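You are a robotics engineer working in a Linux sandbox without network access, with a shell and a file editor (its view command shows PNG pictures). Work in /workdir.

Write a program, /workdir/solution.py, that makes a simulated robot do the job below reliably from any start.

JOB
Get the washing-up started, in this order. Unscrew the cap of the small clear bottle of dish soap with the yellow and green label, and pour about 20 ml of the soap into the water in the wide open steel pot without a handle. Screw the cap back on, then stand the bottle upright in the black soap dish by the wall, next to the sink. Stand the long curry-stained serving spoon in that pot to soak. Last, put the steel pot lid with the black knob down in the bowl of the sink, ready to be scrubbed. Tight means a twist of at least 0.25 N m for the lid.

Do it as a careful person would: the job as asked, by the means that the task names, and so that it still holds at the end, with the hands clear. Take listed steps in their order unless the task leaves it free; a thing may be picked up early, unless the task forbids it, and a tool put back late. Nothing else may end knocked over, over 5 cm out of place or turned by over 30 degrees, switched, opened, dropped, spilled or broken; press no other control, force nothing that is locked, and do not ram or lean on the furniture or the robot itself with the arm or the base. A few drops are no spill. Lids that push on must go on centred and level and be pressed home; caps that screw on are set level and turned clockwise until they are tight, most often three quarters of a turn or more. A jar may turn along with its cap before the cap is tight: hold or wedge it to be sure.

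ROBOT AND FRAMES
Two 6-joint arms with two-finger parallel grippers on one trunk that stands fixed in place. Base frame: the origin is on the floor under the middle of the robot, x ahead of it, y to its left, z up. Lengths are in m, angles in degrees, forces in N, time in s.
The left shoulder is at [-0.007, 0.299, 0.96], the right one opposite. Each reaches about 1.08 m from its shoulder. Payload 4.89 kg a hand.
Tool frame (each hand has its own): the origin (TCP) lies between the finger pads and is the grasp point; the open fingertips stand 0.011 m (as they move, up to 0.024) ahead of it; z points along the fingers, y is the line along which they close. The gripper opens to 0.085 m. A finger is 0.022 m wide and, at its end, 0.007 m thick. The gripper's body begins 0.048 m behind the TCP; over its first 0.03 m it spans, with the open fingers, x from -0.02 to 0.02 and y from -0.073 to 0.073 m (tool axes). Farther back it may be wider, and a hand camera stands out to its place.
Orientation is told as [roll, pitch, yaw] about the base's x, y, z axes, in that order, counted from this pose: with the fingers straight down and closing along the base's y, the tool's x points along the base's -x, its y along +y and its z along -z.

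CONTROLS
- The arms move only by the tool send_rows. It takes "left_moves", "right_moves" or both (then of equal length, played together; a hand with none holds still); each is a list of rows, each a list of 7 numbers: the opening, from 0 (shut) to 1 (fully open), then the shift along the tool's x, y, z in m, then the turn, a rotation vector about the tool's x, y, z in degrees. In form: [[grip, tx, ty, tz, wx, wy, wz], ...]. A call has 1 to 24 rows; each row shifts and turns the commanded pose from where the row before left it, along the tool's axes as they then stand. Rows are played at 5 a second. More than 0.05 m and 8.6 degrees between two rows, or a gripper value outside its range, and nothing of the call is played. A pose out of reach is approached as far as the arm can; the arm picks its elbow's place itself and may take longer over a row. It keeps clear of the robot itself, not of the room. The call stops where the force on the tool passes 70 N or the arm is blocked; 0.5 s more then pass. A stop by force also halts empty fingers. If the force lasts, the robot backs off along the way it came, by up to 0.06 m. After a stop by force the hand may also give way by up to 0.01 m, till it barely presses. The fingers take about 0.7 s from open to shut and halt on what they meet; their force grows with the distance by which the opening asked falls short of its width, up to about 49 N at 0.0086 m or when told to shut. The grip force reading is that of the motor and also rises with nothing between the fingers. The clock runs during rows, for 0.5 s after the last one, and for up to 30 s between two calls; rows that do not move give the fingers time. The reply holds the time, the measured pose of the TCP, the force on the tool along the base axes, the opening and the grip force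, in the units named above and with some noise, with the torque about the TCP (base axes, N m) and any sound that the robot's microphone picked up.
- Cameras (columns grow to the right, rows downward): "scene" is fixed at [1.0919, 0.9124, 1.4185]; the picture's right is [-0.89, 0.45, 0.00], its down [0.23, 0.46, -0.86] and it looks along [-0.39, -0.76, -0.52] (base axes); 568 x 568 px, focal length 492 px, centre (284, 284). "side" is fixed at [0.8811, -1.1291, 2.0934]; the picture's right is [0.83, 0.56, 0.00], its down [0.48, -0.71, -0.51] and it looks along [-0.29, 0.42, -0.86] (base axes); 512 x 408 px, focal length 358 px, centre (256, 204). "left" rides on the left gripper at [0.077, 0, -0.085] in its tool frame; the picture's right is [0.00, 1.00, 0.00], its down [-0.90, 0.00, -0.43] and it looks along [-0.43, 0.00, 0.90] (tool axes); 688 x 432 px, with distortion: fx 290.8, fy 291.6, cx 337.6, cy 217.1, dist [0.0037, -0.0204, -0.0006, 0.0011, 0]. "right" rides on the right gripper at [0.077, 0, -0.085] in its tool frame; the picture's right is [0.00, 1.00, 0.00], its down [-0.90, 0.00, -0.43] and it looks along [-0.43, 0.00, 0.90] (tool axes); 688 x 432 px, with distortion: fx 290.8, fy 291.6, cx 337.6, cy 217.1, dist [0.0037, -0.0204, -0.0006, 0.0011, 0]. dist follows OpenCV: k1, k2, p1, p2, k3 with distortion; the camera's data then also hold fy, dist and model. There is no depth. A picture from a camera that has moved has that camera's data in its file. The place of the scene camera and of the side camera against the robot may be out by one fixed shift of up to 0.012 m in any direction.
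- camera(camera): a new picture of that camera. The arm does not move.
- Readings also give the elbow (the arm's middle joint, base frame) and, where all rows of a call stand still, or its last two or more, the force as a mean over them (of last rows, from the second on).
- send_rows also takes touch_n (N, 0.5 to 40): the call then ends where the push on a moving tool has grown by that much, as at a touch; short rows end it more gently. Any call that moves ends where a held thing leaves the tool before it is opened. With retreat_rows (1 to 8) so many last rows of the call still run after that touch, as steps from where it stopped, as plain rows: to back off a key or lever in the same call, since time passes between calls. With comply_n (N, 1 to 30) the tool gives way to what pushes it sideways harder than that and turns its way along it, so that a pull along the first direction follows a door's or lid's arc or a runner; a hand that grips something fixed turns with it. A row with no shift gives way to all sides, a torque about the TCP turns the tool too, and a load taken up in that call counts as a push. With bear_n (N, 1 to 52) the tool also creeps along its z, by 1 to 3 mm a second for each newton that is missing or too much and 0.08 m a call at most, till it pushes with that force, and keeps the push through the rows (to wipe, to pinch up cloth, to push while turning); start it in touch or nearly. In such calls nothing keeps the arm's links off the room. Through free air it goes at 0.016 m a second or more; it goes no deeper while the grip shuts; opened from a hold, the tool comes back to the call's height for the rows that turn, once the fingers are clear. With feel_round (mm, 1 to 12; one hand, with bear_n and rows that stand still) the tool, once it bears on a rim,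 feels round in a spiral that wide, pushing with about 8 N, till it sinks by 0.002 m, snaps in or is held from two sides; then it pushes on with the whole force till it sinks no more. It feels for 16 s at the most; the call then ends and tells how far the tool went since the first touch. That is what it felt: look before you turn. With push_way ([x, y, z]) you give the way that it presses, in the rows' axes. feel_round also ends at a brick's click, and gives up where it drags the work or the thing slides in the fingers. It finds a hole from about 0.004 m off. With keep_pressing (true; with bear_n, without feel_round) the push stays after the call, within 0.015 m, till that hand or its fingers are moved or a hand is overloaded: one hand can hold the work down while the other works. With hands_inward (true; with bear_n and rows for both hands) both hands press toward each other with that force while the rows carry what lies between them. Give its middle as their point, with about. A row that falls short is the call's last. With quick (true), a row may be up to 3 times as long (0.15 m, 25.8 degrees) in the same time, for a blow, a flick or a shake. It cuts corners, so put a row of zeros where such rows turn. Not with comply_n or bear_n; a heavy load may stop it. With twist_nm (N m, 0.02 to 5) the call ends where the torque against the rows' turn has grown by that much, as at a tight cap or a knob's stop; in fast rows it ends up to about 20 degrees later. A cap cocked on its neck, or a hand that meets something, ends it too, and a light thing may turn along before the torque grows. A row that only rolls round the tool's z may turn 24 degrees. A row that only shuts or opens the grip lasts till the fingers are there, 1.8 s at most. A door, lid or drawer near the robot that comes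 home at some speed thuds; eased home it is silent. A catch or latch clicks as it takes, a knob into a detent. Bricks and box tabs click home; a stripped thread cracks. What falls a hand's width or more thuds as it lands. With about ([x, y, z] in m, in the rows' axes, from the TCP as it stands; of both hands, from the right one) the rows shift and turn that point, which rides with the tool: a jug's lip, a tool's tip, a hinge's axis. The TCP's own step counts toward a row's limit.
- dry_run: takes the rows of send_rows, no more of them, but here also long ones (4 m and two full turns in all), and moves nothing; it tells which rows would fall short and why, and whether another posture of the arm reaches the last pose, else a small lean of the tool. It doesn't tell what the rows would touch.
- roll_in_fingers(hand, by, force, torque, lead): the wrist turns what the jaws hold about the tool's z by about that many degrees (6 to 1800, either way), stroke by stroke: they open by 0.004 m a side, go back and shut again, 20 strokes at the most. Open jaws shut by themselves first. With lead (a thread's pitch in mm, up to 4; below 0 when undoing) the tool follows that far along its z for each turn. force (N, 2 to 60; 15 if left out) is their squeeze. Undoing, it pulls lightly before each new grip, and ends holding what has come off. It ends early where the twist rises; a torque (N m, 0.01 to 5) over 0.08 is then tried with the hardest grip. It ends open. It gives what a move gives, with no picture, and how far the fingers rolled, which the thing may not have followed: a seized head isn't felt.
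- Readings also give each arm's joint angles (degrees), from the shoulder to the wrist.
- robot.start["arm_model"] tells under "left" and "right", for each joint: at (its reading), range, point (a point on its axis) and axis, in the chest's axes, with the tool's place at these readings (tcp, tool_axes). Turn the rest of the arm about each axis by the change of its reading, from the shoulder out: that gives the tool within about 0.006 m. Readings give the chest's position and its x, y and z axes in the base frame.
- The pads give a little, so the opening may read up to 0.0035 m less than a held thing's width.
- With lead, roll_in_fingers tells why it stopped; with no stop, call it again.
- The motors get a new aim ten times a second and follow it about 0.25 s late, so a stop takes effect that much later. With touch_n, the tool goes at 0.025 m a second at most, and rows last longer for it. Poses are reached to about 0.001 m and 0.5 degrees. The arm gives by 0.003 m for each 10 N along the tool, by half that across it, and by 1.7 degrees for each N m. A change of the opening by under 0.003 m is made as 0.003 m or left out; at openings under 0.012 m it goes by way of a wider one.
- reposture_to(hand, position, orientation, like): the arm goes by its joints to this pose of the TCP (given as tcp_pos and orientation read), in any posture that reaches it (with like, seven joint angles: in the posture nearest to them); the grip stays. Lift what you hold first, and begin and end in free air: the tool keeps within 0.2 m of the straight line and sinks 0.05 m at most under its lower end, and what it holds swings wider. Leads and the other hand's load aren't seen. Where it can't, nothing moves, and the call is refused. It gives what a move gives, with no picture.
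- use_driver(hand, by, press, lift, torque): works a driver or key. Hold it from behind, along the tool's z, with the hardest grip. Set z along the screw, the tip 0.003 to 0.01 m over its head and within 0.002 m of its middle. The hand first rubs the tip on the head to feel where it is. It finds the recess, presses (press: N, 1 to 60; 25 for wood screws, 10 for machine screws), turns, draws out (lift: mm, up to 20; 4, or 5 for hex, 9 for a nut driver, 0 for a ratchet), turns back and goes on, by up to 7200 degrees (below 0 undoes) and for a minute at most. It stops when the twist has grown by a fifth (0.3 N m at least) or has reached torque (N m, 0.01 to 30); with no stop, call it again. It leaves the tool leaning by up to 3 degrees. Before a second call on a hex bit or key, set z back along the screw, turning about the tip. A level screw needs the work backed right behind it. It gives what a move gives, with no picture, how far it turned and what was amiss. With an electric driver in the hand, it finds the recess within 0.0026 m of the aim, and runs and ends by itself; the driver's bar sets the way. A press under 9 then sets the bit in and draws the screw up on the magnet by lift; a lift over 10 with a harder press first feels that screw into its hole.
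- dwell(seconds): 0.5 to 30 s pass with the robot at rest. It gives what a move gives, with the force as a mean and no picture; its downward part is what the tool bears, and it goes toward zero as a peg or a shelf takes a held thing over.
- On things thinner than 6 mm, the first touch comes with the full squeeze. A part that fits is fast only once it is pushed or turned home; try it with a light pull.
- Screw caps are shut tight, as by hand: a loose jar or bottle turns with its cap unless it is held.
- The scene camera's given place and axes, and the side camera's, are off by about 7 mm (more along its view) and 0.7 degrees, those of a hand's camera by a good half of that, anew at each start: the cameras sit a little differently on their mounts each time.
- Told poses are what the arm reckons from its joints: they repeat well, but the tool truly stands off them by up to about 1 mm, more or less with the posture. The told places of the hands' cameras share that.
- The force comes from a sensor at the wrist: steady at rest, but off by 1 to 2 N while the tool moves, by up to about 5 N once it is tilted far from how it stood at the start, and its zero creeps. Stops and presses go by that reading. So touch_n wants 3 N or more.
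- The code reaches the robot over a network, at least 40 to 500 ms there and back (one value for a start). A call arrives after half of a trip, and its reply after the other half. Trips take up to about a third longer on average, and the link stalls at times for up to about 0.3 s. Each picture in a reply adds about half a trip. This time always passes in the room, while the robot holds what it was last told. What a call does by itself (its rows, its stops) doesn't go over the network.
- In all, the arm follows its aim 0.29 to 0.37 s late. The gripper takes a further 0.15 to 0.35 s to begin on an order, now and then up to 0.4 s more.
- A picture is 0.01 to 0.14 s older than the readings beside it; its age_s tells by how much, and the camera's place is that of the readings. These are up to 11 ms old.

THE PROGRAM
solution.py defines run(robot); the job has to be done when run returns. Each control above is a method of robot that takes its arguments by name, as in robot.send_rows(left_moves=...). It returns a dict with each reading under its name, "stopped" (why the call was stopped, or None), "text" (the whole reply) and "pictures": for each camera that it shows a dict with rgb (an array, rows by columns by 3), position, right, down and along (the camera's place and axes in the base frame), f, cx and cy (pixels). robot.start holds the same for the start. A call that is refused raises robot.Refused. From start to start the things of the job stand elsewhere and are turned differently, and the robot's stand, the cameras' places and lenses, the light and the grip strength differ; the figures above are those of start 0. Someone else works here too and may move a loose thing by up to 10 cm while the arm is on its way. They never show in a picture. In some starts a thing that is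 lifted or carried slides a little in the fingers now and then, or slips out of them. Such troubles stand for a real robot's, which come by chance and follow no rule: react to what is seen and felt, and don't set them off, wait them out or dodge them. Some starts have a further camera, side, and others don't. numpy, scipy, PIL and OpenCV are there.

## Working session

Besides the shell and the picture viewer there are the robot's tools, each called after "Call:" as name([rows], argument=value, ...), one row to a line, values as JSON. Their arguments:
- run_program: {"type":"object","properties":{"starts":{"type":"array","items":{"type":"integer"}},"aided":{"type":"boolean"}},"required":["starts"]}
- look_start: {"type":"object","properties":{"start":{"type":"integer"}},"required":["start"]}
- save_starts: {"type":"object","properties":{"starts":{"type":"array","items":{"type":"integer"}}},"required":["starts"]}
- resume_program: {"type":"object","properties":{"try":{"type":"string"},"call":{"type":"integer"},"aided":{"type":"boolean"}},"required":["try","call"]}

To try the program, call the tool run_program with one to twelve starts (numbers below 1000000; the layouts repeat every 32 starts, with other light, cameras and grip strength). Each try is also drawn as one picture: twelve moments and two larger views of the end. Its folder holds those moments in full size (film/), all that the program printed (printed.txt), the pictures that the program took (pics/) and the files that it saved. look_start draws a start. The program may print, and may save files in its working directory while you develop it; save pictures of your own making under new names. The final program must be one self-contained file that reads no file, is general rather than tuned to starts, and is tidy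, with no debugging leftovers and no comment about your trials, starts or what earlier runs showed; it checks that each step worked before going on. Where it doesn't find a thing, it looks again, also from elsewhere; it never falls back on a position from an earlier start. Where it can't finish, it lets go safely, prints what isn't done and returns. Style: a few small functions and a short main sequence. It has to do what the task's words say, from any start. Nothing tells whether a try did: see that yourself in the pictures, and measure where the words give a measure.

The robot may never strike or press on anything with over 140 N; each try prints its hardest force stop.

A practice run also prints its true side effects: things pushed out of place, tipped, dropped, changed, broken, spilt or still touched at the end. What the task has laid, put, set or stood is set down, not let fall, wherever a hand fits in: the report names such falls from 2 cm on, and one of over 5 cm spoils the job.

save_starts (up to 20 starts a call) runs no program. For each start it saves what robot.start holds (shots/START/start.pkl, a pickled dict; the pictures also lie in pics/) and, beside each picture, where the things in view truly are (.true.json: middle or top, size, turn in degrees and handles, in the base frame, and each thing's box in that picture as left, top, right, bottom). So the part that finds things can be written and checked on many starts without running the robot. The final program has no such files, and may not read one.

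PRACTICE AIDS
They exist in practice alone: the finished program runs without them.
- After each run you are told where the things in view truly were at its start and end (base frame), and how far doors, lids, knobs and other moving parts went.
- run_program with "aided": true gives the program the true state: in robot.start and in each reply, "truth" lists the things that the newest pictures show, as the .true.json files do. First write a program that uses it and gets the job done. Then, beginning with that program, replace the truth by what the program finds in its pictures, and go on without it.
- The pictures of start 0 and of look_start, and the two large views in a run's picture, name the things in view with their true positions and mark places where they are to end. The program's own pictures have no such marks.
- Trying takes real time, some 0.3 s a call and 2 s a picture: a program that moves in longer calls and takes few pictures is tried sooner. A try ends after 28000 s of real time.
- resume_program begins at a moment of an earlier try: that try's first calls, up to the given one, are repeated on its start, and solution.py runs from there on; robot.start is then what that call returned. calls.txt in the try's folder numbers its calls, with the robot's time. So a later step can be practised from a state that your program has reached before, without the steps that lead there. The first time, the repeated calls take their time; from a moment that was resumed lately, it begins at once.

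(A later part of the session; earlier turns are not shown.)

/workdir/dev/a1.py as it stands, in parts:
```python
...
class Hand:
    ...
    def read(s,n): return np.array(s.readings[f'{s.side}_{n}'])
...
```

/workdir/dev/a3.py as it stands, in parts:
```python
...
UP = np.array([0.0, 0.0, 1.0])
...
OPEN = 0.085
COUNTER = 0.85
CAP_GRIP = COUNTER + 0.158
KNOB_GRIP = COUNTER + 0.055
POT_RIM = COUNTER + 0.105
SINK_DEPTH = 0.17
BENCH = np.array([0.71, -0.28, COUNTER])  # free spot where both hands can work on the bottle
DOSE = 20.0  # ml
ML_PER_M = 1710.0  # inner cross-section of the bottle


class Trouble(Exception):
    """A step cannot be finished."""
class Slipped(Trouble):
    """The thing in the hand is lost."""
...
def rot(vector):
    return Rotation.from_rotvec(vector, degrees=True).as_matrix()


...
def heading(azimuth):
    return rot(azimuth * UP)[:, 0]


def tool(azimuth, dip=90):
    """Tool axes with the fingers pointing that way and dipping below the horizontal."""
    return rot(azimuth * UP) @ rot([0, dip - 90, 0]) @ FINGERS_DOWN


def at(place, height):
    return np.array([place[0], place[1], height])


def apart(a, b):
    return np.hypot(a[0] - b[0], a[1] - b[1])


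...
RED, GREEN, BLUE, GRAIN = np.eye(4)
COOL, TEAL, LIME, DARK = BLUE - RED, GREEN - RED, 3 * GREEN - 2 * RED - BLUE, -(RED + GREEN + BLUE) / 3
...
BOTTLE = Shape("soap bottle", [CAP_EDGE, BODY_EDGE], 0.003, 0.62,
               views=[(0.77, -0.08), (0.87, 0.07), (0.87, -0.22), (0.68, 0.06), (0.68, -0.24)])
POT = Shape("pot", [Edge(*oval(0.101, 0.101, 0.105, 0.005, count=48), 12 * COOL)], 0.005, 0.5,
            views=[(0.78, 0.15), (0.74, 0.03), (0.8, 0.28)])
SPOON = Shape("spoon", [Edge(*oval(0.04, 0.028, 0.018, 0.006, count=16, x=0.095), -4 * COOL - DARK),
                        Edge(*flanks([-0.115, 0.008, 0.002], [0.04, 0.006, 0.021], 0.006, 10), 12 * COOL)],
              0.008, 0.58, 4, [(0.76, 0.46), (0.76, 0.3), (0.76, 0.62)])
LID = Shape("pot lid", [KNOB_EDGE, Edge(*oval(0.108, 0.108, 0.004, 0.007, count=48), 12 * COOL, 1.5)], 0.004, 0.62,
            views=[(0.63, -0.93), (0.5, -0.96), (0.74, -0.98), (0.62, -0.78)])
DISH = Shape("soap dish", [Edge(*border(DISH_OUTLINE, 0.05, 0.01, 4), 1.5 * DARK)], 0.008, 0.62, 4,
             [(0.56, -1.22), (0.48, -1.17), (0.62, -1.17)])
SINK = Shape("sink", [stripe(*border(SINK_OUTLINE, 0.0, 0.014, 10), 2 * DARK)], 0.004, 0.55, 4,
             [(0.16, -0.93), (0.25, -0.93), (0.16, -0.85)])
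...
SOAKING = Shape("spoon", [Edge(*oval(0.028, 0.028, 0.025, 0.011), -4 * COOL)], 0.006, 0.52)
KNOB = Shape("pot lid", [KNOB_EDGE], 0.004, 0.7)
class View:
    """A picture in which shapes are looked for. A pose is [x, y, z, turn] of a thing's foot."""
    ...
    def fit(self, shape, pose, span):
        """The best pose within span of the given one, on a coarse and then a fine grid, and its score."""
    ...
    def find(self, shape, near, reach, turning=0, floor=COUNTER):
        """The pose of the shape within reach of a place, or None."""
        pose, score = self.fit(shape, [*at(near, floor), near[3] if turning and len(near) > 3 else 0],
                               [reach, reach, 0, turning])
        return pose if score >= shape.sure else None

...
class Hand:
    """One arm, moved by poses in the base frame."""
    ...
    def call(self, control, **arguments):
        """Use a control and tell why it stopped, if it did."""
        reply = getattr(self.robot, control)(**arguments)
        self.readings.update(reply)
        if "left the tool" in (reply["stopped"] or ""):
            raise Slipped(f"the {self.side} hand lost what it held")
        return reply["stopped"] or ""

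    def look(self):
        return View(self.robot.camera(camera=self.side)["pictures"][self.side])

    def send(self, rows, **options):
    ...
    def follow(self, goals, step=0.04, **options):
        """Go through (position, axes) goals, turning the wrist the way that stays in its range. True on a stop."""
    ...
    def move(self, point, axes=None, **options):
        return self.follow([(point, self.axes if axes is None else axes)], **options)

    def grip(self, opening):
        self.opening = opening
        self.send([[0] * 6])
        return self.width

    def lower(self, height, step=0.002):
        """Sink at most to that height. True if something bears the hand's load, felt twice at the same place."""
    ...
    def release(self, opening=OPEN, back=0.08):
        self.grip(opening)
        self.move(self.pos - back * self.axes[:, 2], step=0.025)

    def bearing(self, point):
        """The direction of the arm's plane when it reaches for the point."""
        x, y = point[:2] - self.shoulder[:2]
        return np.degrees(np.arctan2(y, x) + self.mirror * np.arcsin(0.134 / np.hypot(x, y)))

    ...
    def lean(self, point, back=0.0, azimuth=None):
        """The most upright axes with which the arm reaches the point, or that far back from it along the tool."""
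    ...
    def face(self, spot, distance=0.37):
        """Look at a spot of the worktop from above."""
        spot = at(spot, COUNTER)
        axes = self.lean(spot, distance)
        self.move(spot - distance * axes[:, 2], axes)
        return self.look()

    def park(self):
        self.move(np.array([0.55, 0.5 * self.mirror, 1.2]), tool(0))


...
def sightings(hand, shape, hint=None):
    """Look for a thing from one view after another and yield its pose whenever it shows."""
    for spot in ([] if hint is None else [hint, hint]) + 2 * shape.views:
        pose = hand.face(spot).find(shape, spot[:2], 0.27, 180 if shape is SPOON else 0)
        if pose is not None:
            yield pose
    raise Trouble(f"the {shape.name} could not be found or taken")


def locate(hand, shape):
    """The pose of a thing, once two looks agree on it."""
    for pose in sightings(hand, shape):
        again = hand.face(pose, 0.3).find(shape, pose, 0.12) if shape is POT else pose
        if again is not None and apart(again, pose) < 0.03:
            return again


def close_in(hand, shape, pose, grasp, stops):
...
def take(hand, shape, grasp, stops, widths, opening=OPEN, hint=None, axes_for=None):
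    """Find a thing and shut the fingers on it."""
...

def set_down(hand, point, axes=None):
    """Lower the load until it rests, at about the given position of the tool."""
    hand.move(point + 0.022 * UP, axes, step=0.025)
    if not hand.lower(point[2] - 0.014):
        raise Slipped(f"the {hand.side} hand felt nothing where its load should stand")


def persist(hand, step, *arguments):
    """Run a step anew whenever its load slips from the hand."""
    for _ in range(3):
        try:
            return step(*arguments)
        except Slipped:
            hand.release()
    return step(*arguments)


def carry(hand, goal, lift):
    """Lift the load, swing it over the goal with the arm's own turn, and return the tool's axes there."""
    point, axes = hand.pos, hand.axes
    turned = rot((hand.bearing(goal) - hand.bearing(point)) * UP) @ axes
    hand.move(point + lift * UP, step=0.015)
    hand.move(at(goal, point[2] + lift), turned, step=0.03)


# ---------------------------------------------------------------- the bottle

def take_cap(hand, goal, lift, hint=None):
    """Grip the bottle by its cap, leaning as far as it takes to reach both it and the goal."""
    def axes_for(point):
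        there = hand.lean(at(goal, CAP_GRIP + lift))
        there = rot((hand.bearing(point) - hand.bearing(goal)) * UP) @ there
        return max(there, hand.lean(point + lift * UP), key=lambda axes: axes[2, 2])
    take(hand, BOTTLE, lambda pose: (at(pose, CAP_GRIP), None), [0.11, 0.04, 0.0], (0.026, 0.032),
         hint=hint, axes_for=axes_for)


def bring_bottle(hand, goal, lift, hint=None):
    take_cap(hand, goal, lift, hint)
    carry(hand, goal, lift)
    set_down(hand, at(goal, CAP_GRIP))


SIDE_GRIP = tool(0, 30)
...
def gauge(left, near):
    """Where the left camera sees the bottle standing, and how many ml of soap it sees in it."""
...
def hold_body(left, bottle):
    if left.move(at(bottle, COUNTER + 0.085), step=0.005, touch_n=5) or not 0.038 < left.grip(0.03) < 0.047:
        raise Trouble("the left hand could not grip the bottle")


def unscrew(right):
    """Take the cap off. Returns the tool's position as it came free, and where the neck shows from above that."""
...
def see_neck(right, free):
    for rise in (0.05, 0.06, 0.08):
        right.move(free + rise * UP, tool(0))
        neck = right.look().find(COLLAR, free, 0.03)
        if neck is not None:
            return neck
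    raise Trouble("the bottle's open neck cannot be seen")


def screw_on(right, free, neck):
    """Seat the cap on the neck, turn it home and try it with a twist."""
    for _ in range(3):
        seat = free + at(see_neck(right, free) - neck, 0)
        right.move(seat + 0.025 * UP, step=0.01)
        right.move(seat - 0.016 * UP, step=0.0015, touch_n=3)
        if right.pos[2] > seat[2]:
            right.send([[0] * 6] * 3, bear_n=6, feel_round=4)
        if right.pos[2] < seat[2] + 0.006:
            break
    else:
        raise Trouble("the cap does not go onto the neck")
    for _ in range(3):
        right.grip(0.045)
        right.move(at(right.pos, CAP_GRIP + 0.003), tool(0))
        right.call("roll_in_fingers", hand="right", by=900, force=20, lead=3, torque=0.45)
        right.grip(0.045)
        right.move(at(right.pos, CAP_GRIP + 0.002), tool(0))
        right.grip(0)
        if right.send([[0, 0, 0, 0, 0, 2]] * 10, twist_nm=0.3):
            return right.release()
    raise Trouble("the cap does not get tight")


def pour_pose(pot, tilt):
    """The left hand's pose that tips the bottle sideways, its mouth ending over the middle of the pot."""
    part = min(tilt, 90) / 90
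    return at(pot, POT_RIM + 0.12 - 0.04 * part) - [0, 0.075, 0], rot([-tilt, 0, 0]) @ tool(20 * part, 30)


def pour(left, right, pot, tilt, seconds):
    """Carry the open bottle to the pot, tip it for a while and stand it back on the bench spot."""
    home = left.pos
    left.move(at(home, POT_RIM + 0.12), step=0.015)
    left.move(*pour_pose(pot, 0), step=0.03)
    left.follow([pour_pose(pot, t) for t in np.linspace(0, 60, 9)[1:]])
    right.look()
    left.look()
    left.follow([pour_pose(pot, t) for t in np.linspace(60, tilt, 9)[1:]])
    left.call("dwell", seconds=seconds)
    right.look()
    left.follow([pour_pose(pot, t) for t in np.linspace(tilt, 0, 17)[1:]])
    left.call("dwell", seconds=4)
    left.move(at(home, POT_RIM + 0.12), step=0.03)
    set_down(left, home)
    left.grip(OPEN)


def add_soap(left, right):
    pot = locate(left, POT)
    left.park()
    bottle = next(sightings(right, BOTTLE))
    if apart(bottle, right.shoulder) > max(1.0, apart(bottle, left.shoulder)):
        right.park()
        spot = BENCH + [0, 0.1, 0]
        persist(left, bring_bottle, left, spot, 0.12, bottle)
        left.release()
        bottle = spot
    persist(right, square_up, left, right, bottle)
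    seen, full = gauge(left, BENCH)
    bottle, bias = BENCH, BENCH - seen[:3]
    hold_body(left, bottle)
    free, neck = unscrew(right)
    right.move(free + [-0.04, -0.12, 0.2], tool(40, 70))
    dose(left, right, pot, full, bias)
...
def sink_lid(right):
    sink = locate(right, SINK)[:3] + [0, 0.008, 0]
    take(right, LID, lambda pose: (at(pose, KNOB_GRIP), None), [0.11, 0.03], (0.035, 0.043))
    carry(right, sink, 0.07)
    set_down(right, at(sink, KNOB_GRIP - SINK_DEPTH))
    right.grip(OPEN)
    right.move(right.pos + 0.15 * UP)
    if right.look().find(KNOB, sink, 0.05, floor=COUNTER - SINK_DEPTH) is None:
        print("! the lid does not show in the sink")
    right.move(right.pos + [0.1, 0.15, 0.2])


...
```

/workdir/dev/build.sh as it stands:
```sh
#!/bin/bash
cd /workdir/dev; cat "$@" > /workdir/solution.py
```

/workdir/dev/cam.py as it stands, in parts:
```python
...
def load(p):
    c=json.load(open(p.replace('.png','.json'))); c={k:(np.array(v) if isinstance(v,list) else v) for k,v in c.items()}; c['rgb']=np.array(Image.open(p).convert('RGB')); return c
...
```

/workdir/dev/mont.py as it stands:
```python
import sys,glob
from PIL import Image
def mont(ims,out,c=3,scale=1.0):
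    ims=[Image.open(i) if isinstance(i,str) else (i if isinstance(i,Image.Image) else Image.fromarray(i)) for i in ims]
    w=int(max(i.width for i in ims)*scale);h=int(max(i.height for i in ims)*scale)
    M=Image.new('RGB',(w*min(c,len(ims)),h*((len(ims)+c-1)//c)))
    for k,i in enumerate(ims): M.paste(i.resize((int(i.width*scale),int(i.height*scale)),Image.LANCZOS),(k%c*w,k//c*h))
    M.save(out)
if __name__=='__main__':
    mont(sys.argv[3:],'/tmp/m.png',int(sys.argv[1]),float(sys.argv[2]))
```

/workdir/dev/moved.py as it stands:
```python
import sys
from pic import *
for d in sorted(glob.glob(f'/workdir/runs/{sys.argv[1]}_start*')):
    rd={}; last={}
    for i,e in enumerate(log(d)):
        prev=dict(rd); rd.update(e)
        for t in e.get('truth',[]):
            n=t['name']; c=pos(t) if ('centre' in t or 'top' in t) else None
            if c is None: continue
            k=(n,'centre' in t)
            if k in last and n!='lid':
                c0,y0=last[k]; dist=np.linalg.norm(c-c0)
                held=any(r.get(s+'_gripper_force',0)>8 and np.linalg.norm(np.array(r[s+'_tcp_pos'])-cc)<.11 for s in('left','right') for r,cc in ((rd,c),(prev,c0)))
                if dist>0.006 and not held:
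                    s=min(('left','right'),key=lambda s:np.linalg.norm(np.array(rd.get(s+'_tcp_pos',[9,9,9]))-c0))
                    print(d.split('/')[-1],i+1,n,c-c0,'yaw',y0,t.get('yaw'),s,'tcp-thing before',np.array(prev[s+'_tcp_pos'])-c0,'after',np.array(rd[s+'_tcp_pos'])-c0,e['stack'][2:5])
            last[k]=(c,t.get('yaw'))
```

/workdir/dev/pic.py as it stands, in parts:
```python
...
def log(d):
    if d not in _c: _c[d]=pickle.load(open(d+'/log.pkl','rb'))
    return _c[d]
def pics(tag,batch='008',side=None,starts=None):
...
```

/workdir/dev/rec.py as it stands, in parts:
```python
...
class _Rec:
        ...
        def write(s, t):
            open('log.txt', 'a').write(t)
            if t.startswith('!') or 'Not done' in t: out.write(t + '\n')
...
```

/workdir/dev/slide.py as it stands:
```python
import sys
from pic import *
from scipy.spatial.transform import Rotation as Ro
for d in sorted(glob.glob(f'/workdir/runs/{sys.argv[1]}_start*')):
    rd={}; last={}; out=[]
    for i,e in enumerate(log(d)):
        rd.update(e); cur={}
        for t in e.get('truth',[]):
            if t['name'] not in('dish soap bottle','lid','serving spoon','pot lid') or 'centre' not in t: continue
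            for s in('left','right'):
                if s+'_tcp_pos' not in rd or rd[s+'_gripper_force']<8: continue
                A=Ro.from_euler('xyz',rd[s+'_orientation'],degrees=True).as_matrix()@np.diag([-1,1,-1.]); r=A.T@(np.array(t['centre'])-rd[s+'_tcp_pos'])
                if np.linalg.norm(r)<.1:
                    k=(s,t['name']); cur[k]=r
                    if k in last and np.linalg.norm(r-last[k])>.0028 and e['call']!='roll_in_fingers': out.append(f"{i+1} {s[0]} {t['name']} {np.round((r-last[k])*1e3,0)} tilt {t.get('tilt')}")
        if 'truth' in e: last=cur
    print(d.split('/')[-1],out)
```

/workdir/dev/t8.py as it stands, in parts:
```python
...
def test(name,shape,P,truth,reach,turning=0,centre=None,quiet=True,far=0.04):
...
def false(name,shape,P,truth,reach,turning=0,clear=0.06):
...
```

```bash
cd /workdir/dev; python3 moved.py 009 | cut -c1-110; python3 slide.py 009 | cut -c1-160 | head -20; cat > /tmp/a.py <<'E'
import sys; sys.path.insert(0,'/workdir/dev')
from pic import *
L=log('/workdir/runs/009_start26')
for i,e in enumerate(L[34:70],35):
    t=[t for t in e.get('truth',[]) if t['name']=='dish soap bottle']
    print(i,e.get('clock'),e['stack'][2:5],e.get('left_tcp_pos'),e.get('left_width'),e.get('left_wrist_force'),[(x['centre'],x['yaw'],x['tilt']) for x in t])
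E
python3 /tmp/a.py
```

```text
009_start26 60 dish soap bottle [-0.006  0.004  0.   ] yaw -10.0 -10.0 left tcp-thing before [0.0001 0.0019 0.
009_start26 61 dish soap bottle [ 0.008 -0.004  0.   ] yaw -10.0 -10.0 left tcp-thing before [-0.046  -0.0033 
009_start26 63 dish soap bottle [-0.006  0.006  0.   ] yaw -10.0 -10.0 left tcp-thing before [-0.0539  0.0007 
009_start26 64 dish soap bottle [ 0.007 -0.005  0.   ] yaw -10.0 -10.0 left tcp-thing before [-0.0479 -0.0053 
009_start26 65 dish soap bottle [-0.008  0.002  0.   ] yaw -10.0 -10.0 left tcp-thing before [-0.0549 -0.0003 
009_start3 145 pot lid [-0.06  -0.027  0.   ] yaw 38.0 36.0 right tcp-thing before [-0.0033 -0.007   0.1372] a
009_start0 ['45 l dish soap bottle [ 3. -1. -2.] tilt 2']
009_start12 []
009_start14 ['72 r dish soap bottle [ -1.  -1. -15.] tilt 0', '72 l lid [13.  1.  7.] tilt 0']
009_start17 ['181 l serving spoon [ 0. -4. -8.] tilt 93']
009_start19 []
009_start23 []
009_start26 ['44 l dish soap bottle [ 6. -0. -3.] tilt 4', '45 l dish soap bottle [ 4.  1. -2.] tilt 6']
009_start3 ['76 r dish soap bottle [ -1.  -0. -15.] tilt 0', '76 l lid [14. -0.  6.] tilt 0']
009_start30 []
009_start5 []
009_start6 ['43 r lid [-0. -1. -3.] tilt 20']
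009_start9 ['76 r dish soap bottle [  0.   0. -15.] tilt 0', '76 l lid [13.  1.  8.] tilt 0']
35 67.6 ['follow', 'move', 'stand_off'] [0.6578, -0.2802, 0.965] 0.0853 [-0.9, 1.6, -0.2] [([0.707, -0.282, 0.93], -7.0, 1)]
36 None ['gauge', 'add_soap'] None None None [([0.707, -0.282, 0.93], -7.0, 1)]
37 71.8 ['follow', 'move', 'hold_body'] [0.71, -0.2795, 0.935] 0.0853 [-1.5, 2.2, -0.6] [([0.707, -0.282, 0.93], -7.0, 1)]
38 73.6 ['grip', 'hold_body', 'add_soap'] [0.7091, -0.2806, 0.9353] 0.0403 [-2.3, -0.6, -0.2] [([0.708, -0.28, 0.93], -6.0, 1)]
39 106.6 ['add_soap'] [0.7095, -0.28, 0.936] 0.04 [-1.0, 2.5, -0.3] [([0.708, -0.28, 0.931], -6.0, 0)]
40 108.2 ['follow', 'move', 'unscrew'] [0.7095, -0.2799, 0.936] 0.04 [-0.5, 2.0, -0.4] [([0.708, -0.28, 0.931], -6.0, 0)]
41 113.0 ['follow', 'move', 'see_neck'] [0.7095, -0.28, 0.936] 0.04 [-0.4, 2.0, -0.3] [([0.708, -0.28, 0.931], -6.0, 0)]
42 None ['unscrew', 'add_soap'] None None None [([0.708, -0.28, 0.931], -6.0, 0)]
43 115.8 ['follow', 'move', 'add_soap'] [0.7095, -0.28, 0.936] 0.04 [-1.6, 1.9, -0.5] [([0.708, -0.28, 0.931], -6.0, 0)]
44 118.6 ['follow', 'move', 'pour'] [0.7095, -0.2806, 1.0755] 0.0395 [-0.7, 1.8, -1.5] [([0.703, -0.281, 1.067], -10.0, 4)]
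45 122.0 ['follow', 'move', 'pour'] [0.8723, 0.0549, 1.0749] 0.0395 [-1.4, 1.5, -0.9] [([0.862, 0.055, 1.064], -10.0, 6)]
46 126.0 ['follow', 'pour', 'dose'] [0.8716, 0.0544, 1.0483] 0.0395 [-0.5, 0.9, -1.1] [([0.862, 0.044, 1.045], 6.0, 59)]
47 None ['dose', 'add_soap'] None None None [([0.862, 0.044, 1.045], 6.0, 59)]
48 None ['dose', 'add_soap'] None None None [([0.862, 0.044, 1.045], 6.0, 59)]
49 130.8 ['follow', 'pour', 'dose'] [0.873, 0.0543, 1.0347] 0.0395 [-2.5, -0.4, -2.1] [([0.863, 0.047, 1.043], 0.0, 120)]
50 134.6 ['dose', 'add_soap'] [0.873, 0.0543, 1.0346] 0.0395 [-2.5, -0.1, -1.8] [([0.863, 0.047, 1.043], 0.0, 120)]
51 None ['dose', 'add_soap'] None None None [([0.863, 0.047, 1.043], 0.0, 120)]
52 140.5 ['follow', 'pour', 'dose'] [0.8727, 0.0546, 1.0616] 0.0395 [-0.7, 1.2, -1.2] [([0.862, 0.048, 1.053], 0.0, 30)]
53 142.9 ['follow', 'pour', 'dose'] [0.8725, 0.0541, 1.0752] 0.0395 [-1.0, 2.4, -1.0] [([0.862, 0.054, 1.064], -10.0, 6)]
54 147.6 ['dose', 'add_soap'] [0.8724, 0.0541, 1.0752] 0.0395 [-0.9, 2.5, -0.8] [([0.862, 0.054, 1.064], -10.0, 6)]
55 151.0 ['follow', 'move', 'pour'] [0.7088, -0.2804, 1.0745] 0.0395 [-1.4, 2.4, -0.1] [([0.699, -0.28, 1.064], -10.0, 6)]
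56 153.0 ['follow', 'move', 'set_down'] [0.7099, -0.2789, 0.9586] 0.0395 [-0.9, 2.1, -0.3] [([0.7, -0.279, 0.948], -10.0, 6)]
57 155.9 ['follow', 'move', 'lower'] [0.7101, -0.2792, 0.9426] 0.0395 [-1.1, 1.8, 0.7] [([0.7, -0.279, 0.932], -10.0, 6)]
58 157.2 ['follow', 'move', 'lower'] [0.7101, -0.2792, 0.9426] 0.0395 [-1.0, 1.4, 0.4] [([0.7, -0.279, 0.932], -10.0, 6)]
59 159.1 ['grip', 'pour', 'dose'] [0.7101, -0.2791, 0.9426] 0.0853 [-1.2, 1.9, 0.3] [([0.71, -0.281, 0.931], -10.0, 2)]
60 160.5 ['follow', 'move', 'stand_off'] [0.658, -0.2803, 0.9651] 0.0853 [-0.3, 2.2, -0.6] [([0.704, -0.277, 0.931], -10.0, 4)]
61 None ['gauge', 'dose', 'add_soap'] None None None [([0.712, -0.281, 0.931], -10.0, 3)]
62 174.0 ['add_soap'] [0.6581, -0.2803, 0.9652] 0.0853 [-0.3, 2.1, -0.9] [([0.712, -0.281, 0.931], -10.0, 3)]
63 175.0 ['follow', 'move', 'stand_off'] [0.6581, -0.2803, 0.9652] 0.0853 [-0.4, 1.9, -0.8] [([0.706, -0.275, 0.931], -10.0, 3)]
64 None ['gauge', 'dose', 'add_soap'] None None None [([0.713, -0.28, 0.931], -10.0, 3)]
65 179.2 ['follow', 'move', 'hold_body'] [0.7098, -0.2748, 0.9347] 0.0853 [-0.9, 1.6, -0.3] [([0.705, -0.278, 0.931], -10.0, 2)]
66 181.1 ['grip', 'hold_body', 'dose'] [0.7099, -0.2748, 0.9345] 0.04 [-1.0, 1.7, 0.3] [([0.706, -0.275, 0.931], -9.0, 2)]
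67 183.5 ['follow', 'move', 'add_soap'] [0.7099, -0.2748, 0.9345] 0.04 [-1.3, 2.0, -0.6] [([0.706, -0.274, 0.931], -9.0, 2)]
68 184.9 ['follow', 'move', 'see_neck'] [0.7098, -0.2748, 0.9346] 0.04 [-1.0, 1.8, -0.4] [([0.706, -0.274, 0.931], -9.0, 2)]
69 None ['screw_on', 'add_soap'] None None None [([0.706, -0.274, 0.931], -9.0, 2)]
70 186.7 ['follow', 'move', 'screw_on'] [0.7098, -0.2748, 0.9346] 0.04 [-0.9, 1.9, -0.5] [([0.706, -0.275, 0.931], -9.0, 2)]
```

```bash
cd /workdir/dev; sed -i 's/^POT = Shape("pot", \[Edge(\*oval(0.101, 0.101, 0.105, 0.005, count=48), 12 \* COOL)\], 0.005, 0.5,/POT = Shape("pot", [Edge(*oval(0.103, 0.103, 0.105, 0.007, count=48), 6 * COOL - 1.5 * GRAIN)], 0.005, 0.55,/' a3.py; grep -n '^POT =' a3.py; cat > /tmp/a.py <<'E'
import sys; sys.path.insert(0,'/workdir/dev')
from t8 import *
A=pics('stand_bottle','009'); B=pics('face<stand_bottle','009'); Z=pics('face<sightings<locate<stand_bottle','009')
for n,P in (('first',Z),('hand',A),('final',B)):
    test(n,DISH,P,'black soap dish',.12); false('    ',DISH,P,'black soap dish',.12)
mont([A[0]['rgb'],A[5]['rgb'],B[0]['rgb'],B[5]['rgb']],'/tmp/m.png',2,.8)
S=[p for p in pics('face<sightings<take<soak_spoon','009') if p['start']!=23]; S2=[p for p in pics('close_in<take<soak_spoon','009') if p['start']!=23]
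e=SPOON.edges
for k,v in {'old':SPOON,'grain':SPOON._replace(edges=[e[0]._replace(colour=-3*COOL-DARK-GRAIN),e[1]])}.items():
    test(k,v,S,'serving spoon',.15,180); test(k,v,S2,'serving spoon',.1,180)
    for p in pics('face<sightings<take<soak_spoon','009',starts=[23])[:4]: print(View(p).fit(v,[.8,.36,COUNTER,0],[.25,.2,0,180]))
E
python3 /tmp/a.py
```

```text
112:POT = Shape("pot", [Edge(*oval(0.103, 0.103, 0.105, 0.007, count=48), 6 * COOL - 1.5 * GRAIN)], 0.005, 0.55,
first 0.0s n=11 err max 11 rms 5.4 mean(-2,-2) scores [0.87 0.88 0.88 0.88 0.88] med 0.88 wrong []
     false [0.39 0.38 0.37 0.37 0.35]
hand 0.0s n=11 err max 19 rms 10.3 mean(-1,-9) scores [0.33 0.45 0.47 0.47 0.48] med 0.51 wrong []
     false [0.27 0.26 0.26 0.25 0.24]
final 0.0s n=11 err max 13 rms 6.7 mean(-3,-3) scores [0.84 0.85 0.86 0.86 0.87] med 0.87 wrong []
     false [0.27 0.25 0.25 0.25 0.24]
old 0.6s n=9 err max 10 rms 5.6 mean(-0,0) scores [0.74 0.75 0.86 0.87 0.89] med 0.89 wrong []
old 0.3s n=18 err max 11 rms 5.9 mean(1,1) scores [0.64 0.7  0.75 0.76 0.77] med 0.80 wrong []
(array([ 0.9912,  0.3765,  0.85  , -0.3524]), np.float32(0.56033003))
(array([   0.6918,    0.2667,    0.85  , -174.3166]), np.float32(0.5511301))
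(array([ 1.0226,  0.4455,  0.85  , -0.1363]), np.float32(0.52776295))
(array([ 0.9886,  0.3769,  0.85  , -0.1365]), np.float32(0.57562923))
grain 0.7s n=9 err max 10 rms 5.7 mean(-0,-0) scores [0.72 0.75 0.87 0.93 0.93] med 0.93 wrong []
grain 0.3s n=18 err max 14 rms 6.3 mean(1,0) scores [0.69 0.73 0.77 0.78 0.79] med 0.83 wrong []
(array([ 0.9922,  0.4725,  0.85  , 86.6535]), np.float32(0.65399647))
(array([ 0.9172,  0.4684,  0.85  , 91.9637]), np.float32(0.6190169))
(array([1.0433, 0.4185, 0.85  , 5.3587]), np.float32(0.689427))
(array([1.0273, 0.4479, 0.85  , 3.0647]), np.float32(0.6345096))
```

View /tmp/m.png

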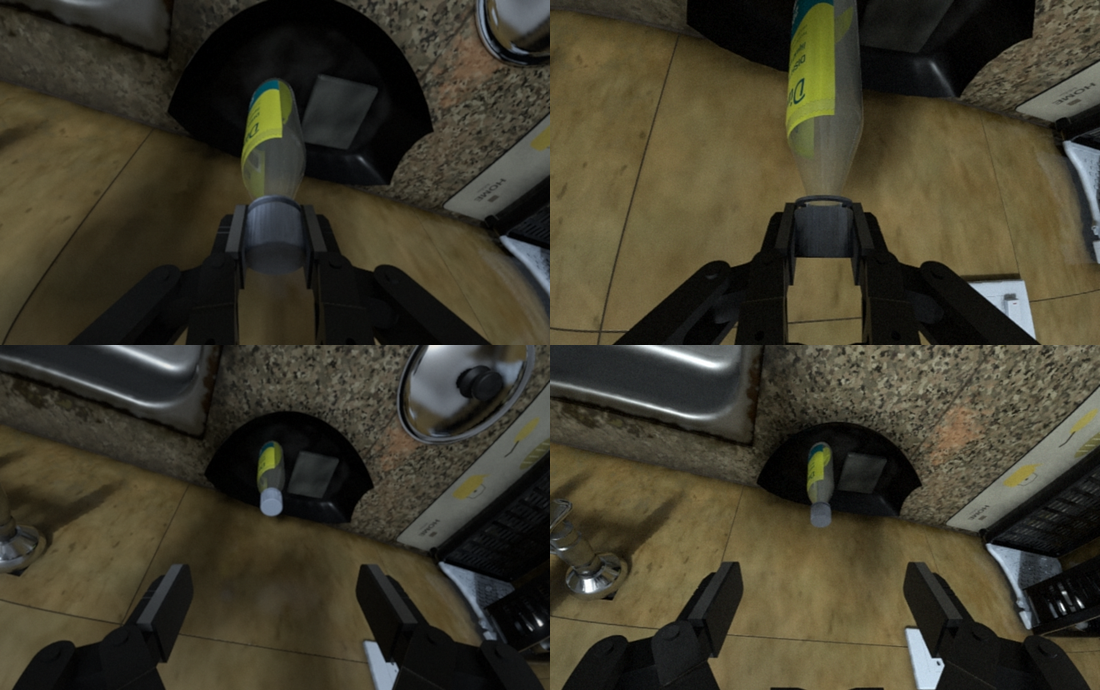

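```bash
cd /workdir/dev; python3 - <<'E'
s=open('a3.py').read()
def rep(a,b):
    global s
    assert s.count(a)==1,(s.count(a),a); s=s.replace(a,b)
rep('''0.008, 0.58, 4, [(0.76, 0.46), (0.76, 0.3), (0.76, 0.62)])''','''0.008, 0.58, 4, [(0.7, 0.44), (0.66, 0.28), (0.7, 0.62), (0.76, 0.46)])''')
rep('''spot[:2], 0.27, 180''','''spot[:2], 0.21, 180''')
rep('''views=[(0.63, -0.93), (0.5, -0.96), (0.74, -0.98), (0.62, -0.78)])''','''views=[(0.63, -0.93), (0.48, -0.96), (0.74, -0.98), (0.62, -0.76)])''')
i=s.index('def set_down'); j=s.index('def persist')
s=s[:i]+'''def arrive(hand, shape, pose, goal):
    """Bring the load over a thing, and follow the thing if a look past the load shows that it has been moved."""
    for rise in (0, 0, 0.02, 0.04):
        point, axes = goal(pose)
        hand.move(point + rise * UP, axes, step=0.03)
        seen, score = hand.look().fit(shape, pose, [0.12, 0.12, 0, 0])
        if apart(seen, pose) < 0.03:
            return pose
        if score > 0.3:
            pose = seen
    raise Trouble(f"the {shape.name} is no longer where it was")


def set_down(hand, height):
    """Lower the load until it rests, with the tool at about that height."""
    if hand.lower(height + 0.022, 0.005):
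        raise Trouble(f"something is in the way of the {hand.side} hand's load")
    if not hand.lower(height - 0.014):
        raise Slipped(f"the {hand.side} hand felt nothing where its load should stand")


def confirm(hand, shape, spot, reach, floor=COUNTER):
    """See that a thing is where it was put, rising a little between the looks."""
    for _ in range(4):
        if hand.look().find(shape, spot, reach, floor=floor) is not None:
            return
        hand.move(hand.pos + 0.015 * UP - 0.015 * heading(hand.bearing(hand.pos)))
    raise Slipped(f"the {shape.name} does not show where it was put")


'''+s[j:]
i=s.index('def carry'); j=s.index('# ---------------------------------------------------------------- the bottle')
s=s[:i]+'''def lift(hand, height):
    """Lift the load. Returns a function that gives the pose for holding it over a place, turned with the arm."""
    point, axes = hand.pos + height * UP, hand.axes
    hand.move(point, step=0.015)
    return lambda place: (at(place, point[2]), rot((hand.bearing(place) - hand.bearing(point)) * UP) @ axes)


'''+s[j:]
rep('''def take_cap(hand, goal, lift, hint=None):''','''def take_cap(hand, goal, height, hint):''')
rep('''there = hand.lean(at(goal, CAP_GRIP + lift))''','''there = hand.lean(at(goal, CAP_GRIP + height))''')
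rep('''hand.lean(point + lift * UP), key''','''hand.lean(point + height * UP), key''')
rep('''def bring_bottle(hand, goal, lift, hint=None):
    take_cap(hand, goal, lift, hint)
    carry(hand, goal, lift)
    set_down(hand, at(goal, CAP_GRIP))''','''def bring_bottle(hand, goal, height, hint):
    take_cap(hand, goal, height, hint)
    hand.move(*lift(hand, height)(goal), step=0.03)
    set_down(hand, CAP_GRIP)''')
i=s.index('def pour_pose')
s=s[:i]+'''def pour_pose(pot, tilt):
    """The left hand's pose that tips the bottle sideways, its mouth ending over the middle of the pot."""
    part = tilt / READY
    return at(pot, POT_RIM + 0.12 - 0.04 * part) - [0, 0.075, 0], rot([-tilt, 0, 0]) @ tool(20 * part, 30)


def pour(left, pot, tilt, hold):
    """Carry the open bottle to the pot, tip it once and stand it back. Returns where the pot is."""
    home = left.pos
    left.move(at(home, POT_RIM + 0.12), step=0.015)
    left.move(*pour_pose(pot, 0), step=0.03)
    pot = arrive(left, POT, pot, lambda pose: pour_pose(pose, 60))
    left.move(*pour_pose(pot, READY))
    left.call("dwell", seconds=2)
    tip = np.r_[0, 0, 0, left.axes.T @ [(READY - tilt) / 4, 0, 0]]
    left.send([tip] * 4 + [0 * tip] * hold + [-tip] * 4)
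    left.call("dwell", seconds=2)
    left.follow([pour_pose(pot, t) for t in (60, 30, 0)])
    left.call("dwell", seconds=3)
    left.move(at(home, POT_RIM + 0.12), step=0.03)
    set_down(left, home[2])
    return pot


def add_soap(left, right):
    pot = locate(left, POT)
    left.park()
    bottle = next(sightings(right, BOTTLE))
    if apart(bottle, right.shoulder) > max(1.0, apart(bottle, left.shoulder)):
        right.park()
        spot = BENCH + [0, 0.1, 0]
        persist(left, bring_bottle, left, spot, 0.12, bottle)
        left.release()
        bottle = spot
    persist(right, square_up, left, right, bottle)
    seen, full = gauge(left, BENCH)
    hold_body(left, BENCH)
    free, neck = unscrew(right)
    right.move(free + [-0.04, -0.12, 0.2], tool(40, 70))
    held = left.pos
    dose(left, pot, full, BENCH - seen[:3])
    shift = at(left.pos - held, 0)
    right.move(free + shift + [-0.02, -0.05, 0.12], tool(0))
    screw_on(right, free + shift, neck[:3] + shift)
    left.release()
    left.follow([(BENCH + [-0.113, 0, 0.23], SIDE_GRIP), (BENCH + [-0.15, 0.3, 0.3], tool(0, 50))])
    left.park()


def stand_bottle(right):
    dish, free_half = locate(right, DISH), np.array([-0.05, 0.008, 0, 0])
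    take_cap(right, dish + free_half, 0.08, BENCH)
    over = lift(right, 0.08)
    spot = arrive(right, DISH, dish, lambda pose: over(pose + free_half)) + free_half
    set_down(right, CAP_GRIP + 0.004)
    right.release()
    right.move(right.pos + 0.06 * UP)
    right.face(spot)
    confirm(right, BOTTLE, spot, 0.04)


# ---------------------------------------------------------------- the spoon and the pot lid

def soak_spoon(left):
    pot = locate(left, POT)
    take(left, SPOON, lambda pose: (at(pose, 0.877) + 0.015 * heading(pose[3]), pose[3]), [0.125, 0.028],
         (0.0012, 0.016), 0.05)
    azimuth = left.bearing(pot) + np.copysign(125, left.azimuth(left.pos, left.axes) - left.bearing(left.pos))
    axes = tool(azimuth, 127)
    rest = 0.005 * UP + 0.055 * heading(azimuth) + 0.119 * axes[:, 0] - 0.01 * axes[:, 2]
    lift(left, 0.18)
    pot = arrive(left, POT, pot, lambda pose: (pose[:3] + rest + 0.135 * UP, axes))
    set_down(left, COUNTER + rest[2])
    left.release(0.035)
    left.opening = OPEN
    left.move(left.pos + 0.1 * UP)
    left.park()
    left.face(pot, 0.33)
    confirm(left, SOAKING, pot, 0.07)
    left.park()


def sink_lid(right):
    sink = locate(right, SINK)[:3] + [0, 0.008, 0]
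    take(right, LID, lambda pose: (at(pose, KNOB_GRIP), None), [0.11, 0.03], (0.035, 0.043))
    right.move(*lift(right, 0.07)(sink), step=0.03)
    set_down(right, KNOB_GRIP - SINK_DEPTH)
    right.grip(OPEN)
    right.move(right.pos + 0.15 * UP)
    confirm(right, KNOB, sink, 0.05, COUNTER - SINK_DEPTH)
    right.move(right.pos + [0.1, 0.15, 0.2])


def run(robot):
    readings = dict(robot.start)
    left, right = Hand(robot, "left", readings), Hand(robot, "right", readings)
    add_soap(left, right)
    persist(right, stand_bottle, right)
    persist(left, soak_spoon, left)
    persist(right, sink_lid, right)
'''
rep('''seat = free + at(see_neck(right, free) - neck, 0)''','''seat = free + see_neck(right, free) - neck''')
rep('''        if neck is not None:
            return neck
''','''        if neck is not None:
            return neck[:3]
''')
rep('neck[:3] + shift','neck + shift')
rep('''ML_PER_M = 1710.0  # inner cross-section of the bottle
''','''ML_PER_M = 1710.0  # inner cross-section of the bottle
READY = 85.0  # tilt at which the soap has run up to the neck and nothing flows yet
''')
# face() no longer takes the picture itself
rep('''        """Look at a spot of the worktop from above."""''','''        """Point the hand at a spot of the worktop from above."""''')
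rep('''        self.move(spot - distance * axes[:, 2], axes)
        return self.look()
''','''        self.move(spot - distance * axes[:, 2], axes)
''')
rep('''        pose = hand.face(spot).find(shape,''','''        hand.face(spot)
        pose = hand.look().find(shape,''')
rep('''        again = hand.face(pose, 0.3).find(shape, pose, 0.12) if shape is POT else pose
        if again is not None and apart(again, pose) < 0.03:
            return again
''','''        hand.face(pose, 0.3)
        again = hand.look().find(shape, pose, 0.12)
        if again is not None and apart(again, pose) < 0.03:
            return again
''')
rep('locate(right, DISH), np','next(sightings(right, DISH)), np')
rep('locate(right, SINK)[:3]','next(sightings(right, SINK))[:3]')
open('a3.py','w').write(s)
E
cat > x2.py <<'E'


def weigh(left):
    home = left.pos
    left.move(at(home, POT_RIM + 0.12), step=0.015)
    f = []
    for _ in range(4):
        left.call('dwell', seconds=2); f.append(left.readings['left_mean force'][2])
    set_down(left, home[2])
    return f

def dose(left, pot, full, bias):
    import random
    rng = random.Random(int(abs(pot[0]) * 1e7)); now = full
    w0 = weigh(left)
    for k in range(3):
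        hold = rng.choice([3, 12])
        tilt = (rng.uniform(104, 113) if hold == 3 else rng.uniform(101, 106)) - (rng.uniform(0, 3) if k else 0)
        aim = pot + np.r_[0.1 * heading(rng.uniform(0, 360)), 0] if k == 1 else pot
        got = pour(left, aim, tilt, hold)
        left.grip(OPEN)
        seen, a = gauge(left, BENCH)
        print('!F %.1f %.1f %d %.1f' % (now, tilt, hold, now - a), ((got - pot)[:2] * 1e3).round() if k == 1 else ''); now = a
        hold_body(left, seen[:3] + bias)
        if now < 15: break
    w1 = weigh(left)
    print('!W %.1f' % (full - now), w0, w1)
E
./build.sh a3.py x2.py rec.py; python3 -c "import ast;ast.parse(open('/workdir/solution.py').read())"; python3 -m pyflakes ../solution.py 2>/dev/null | head
```

```text
(no output)
```

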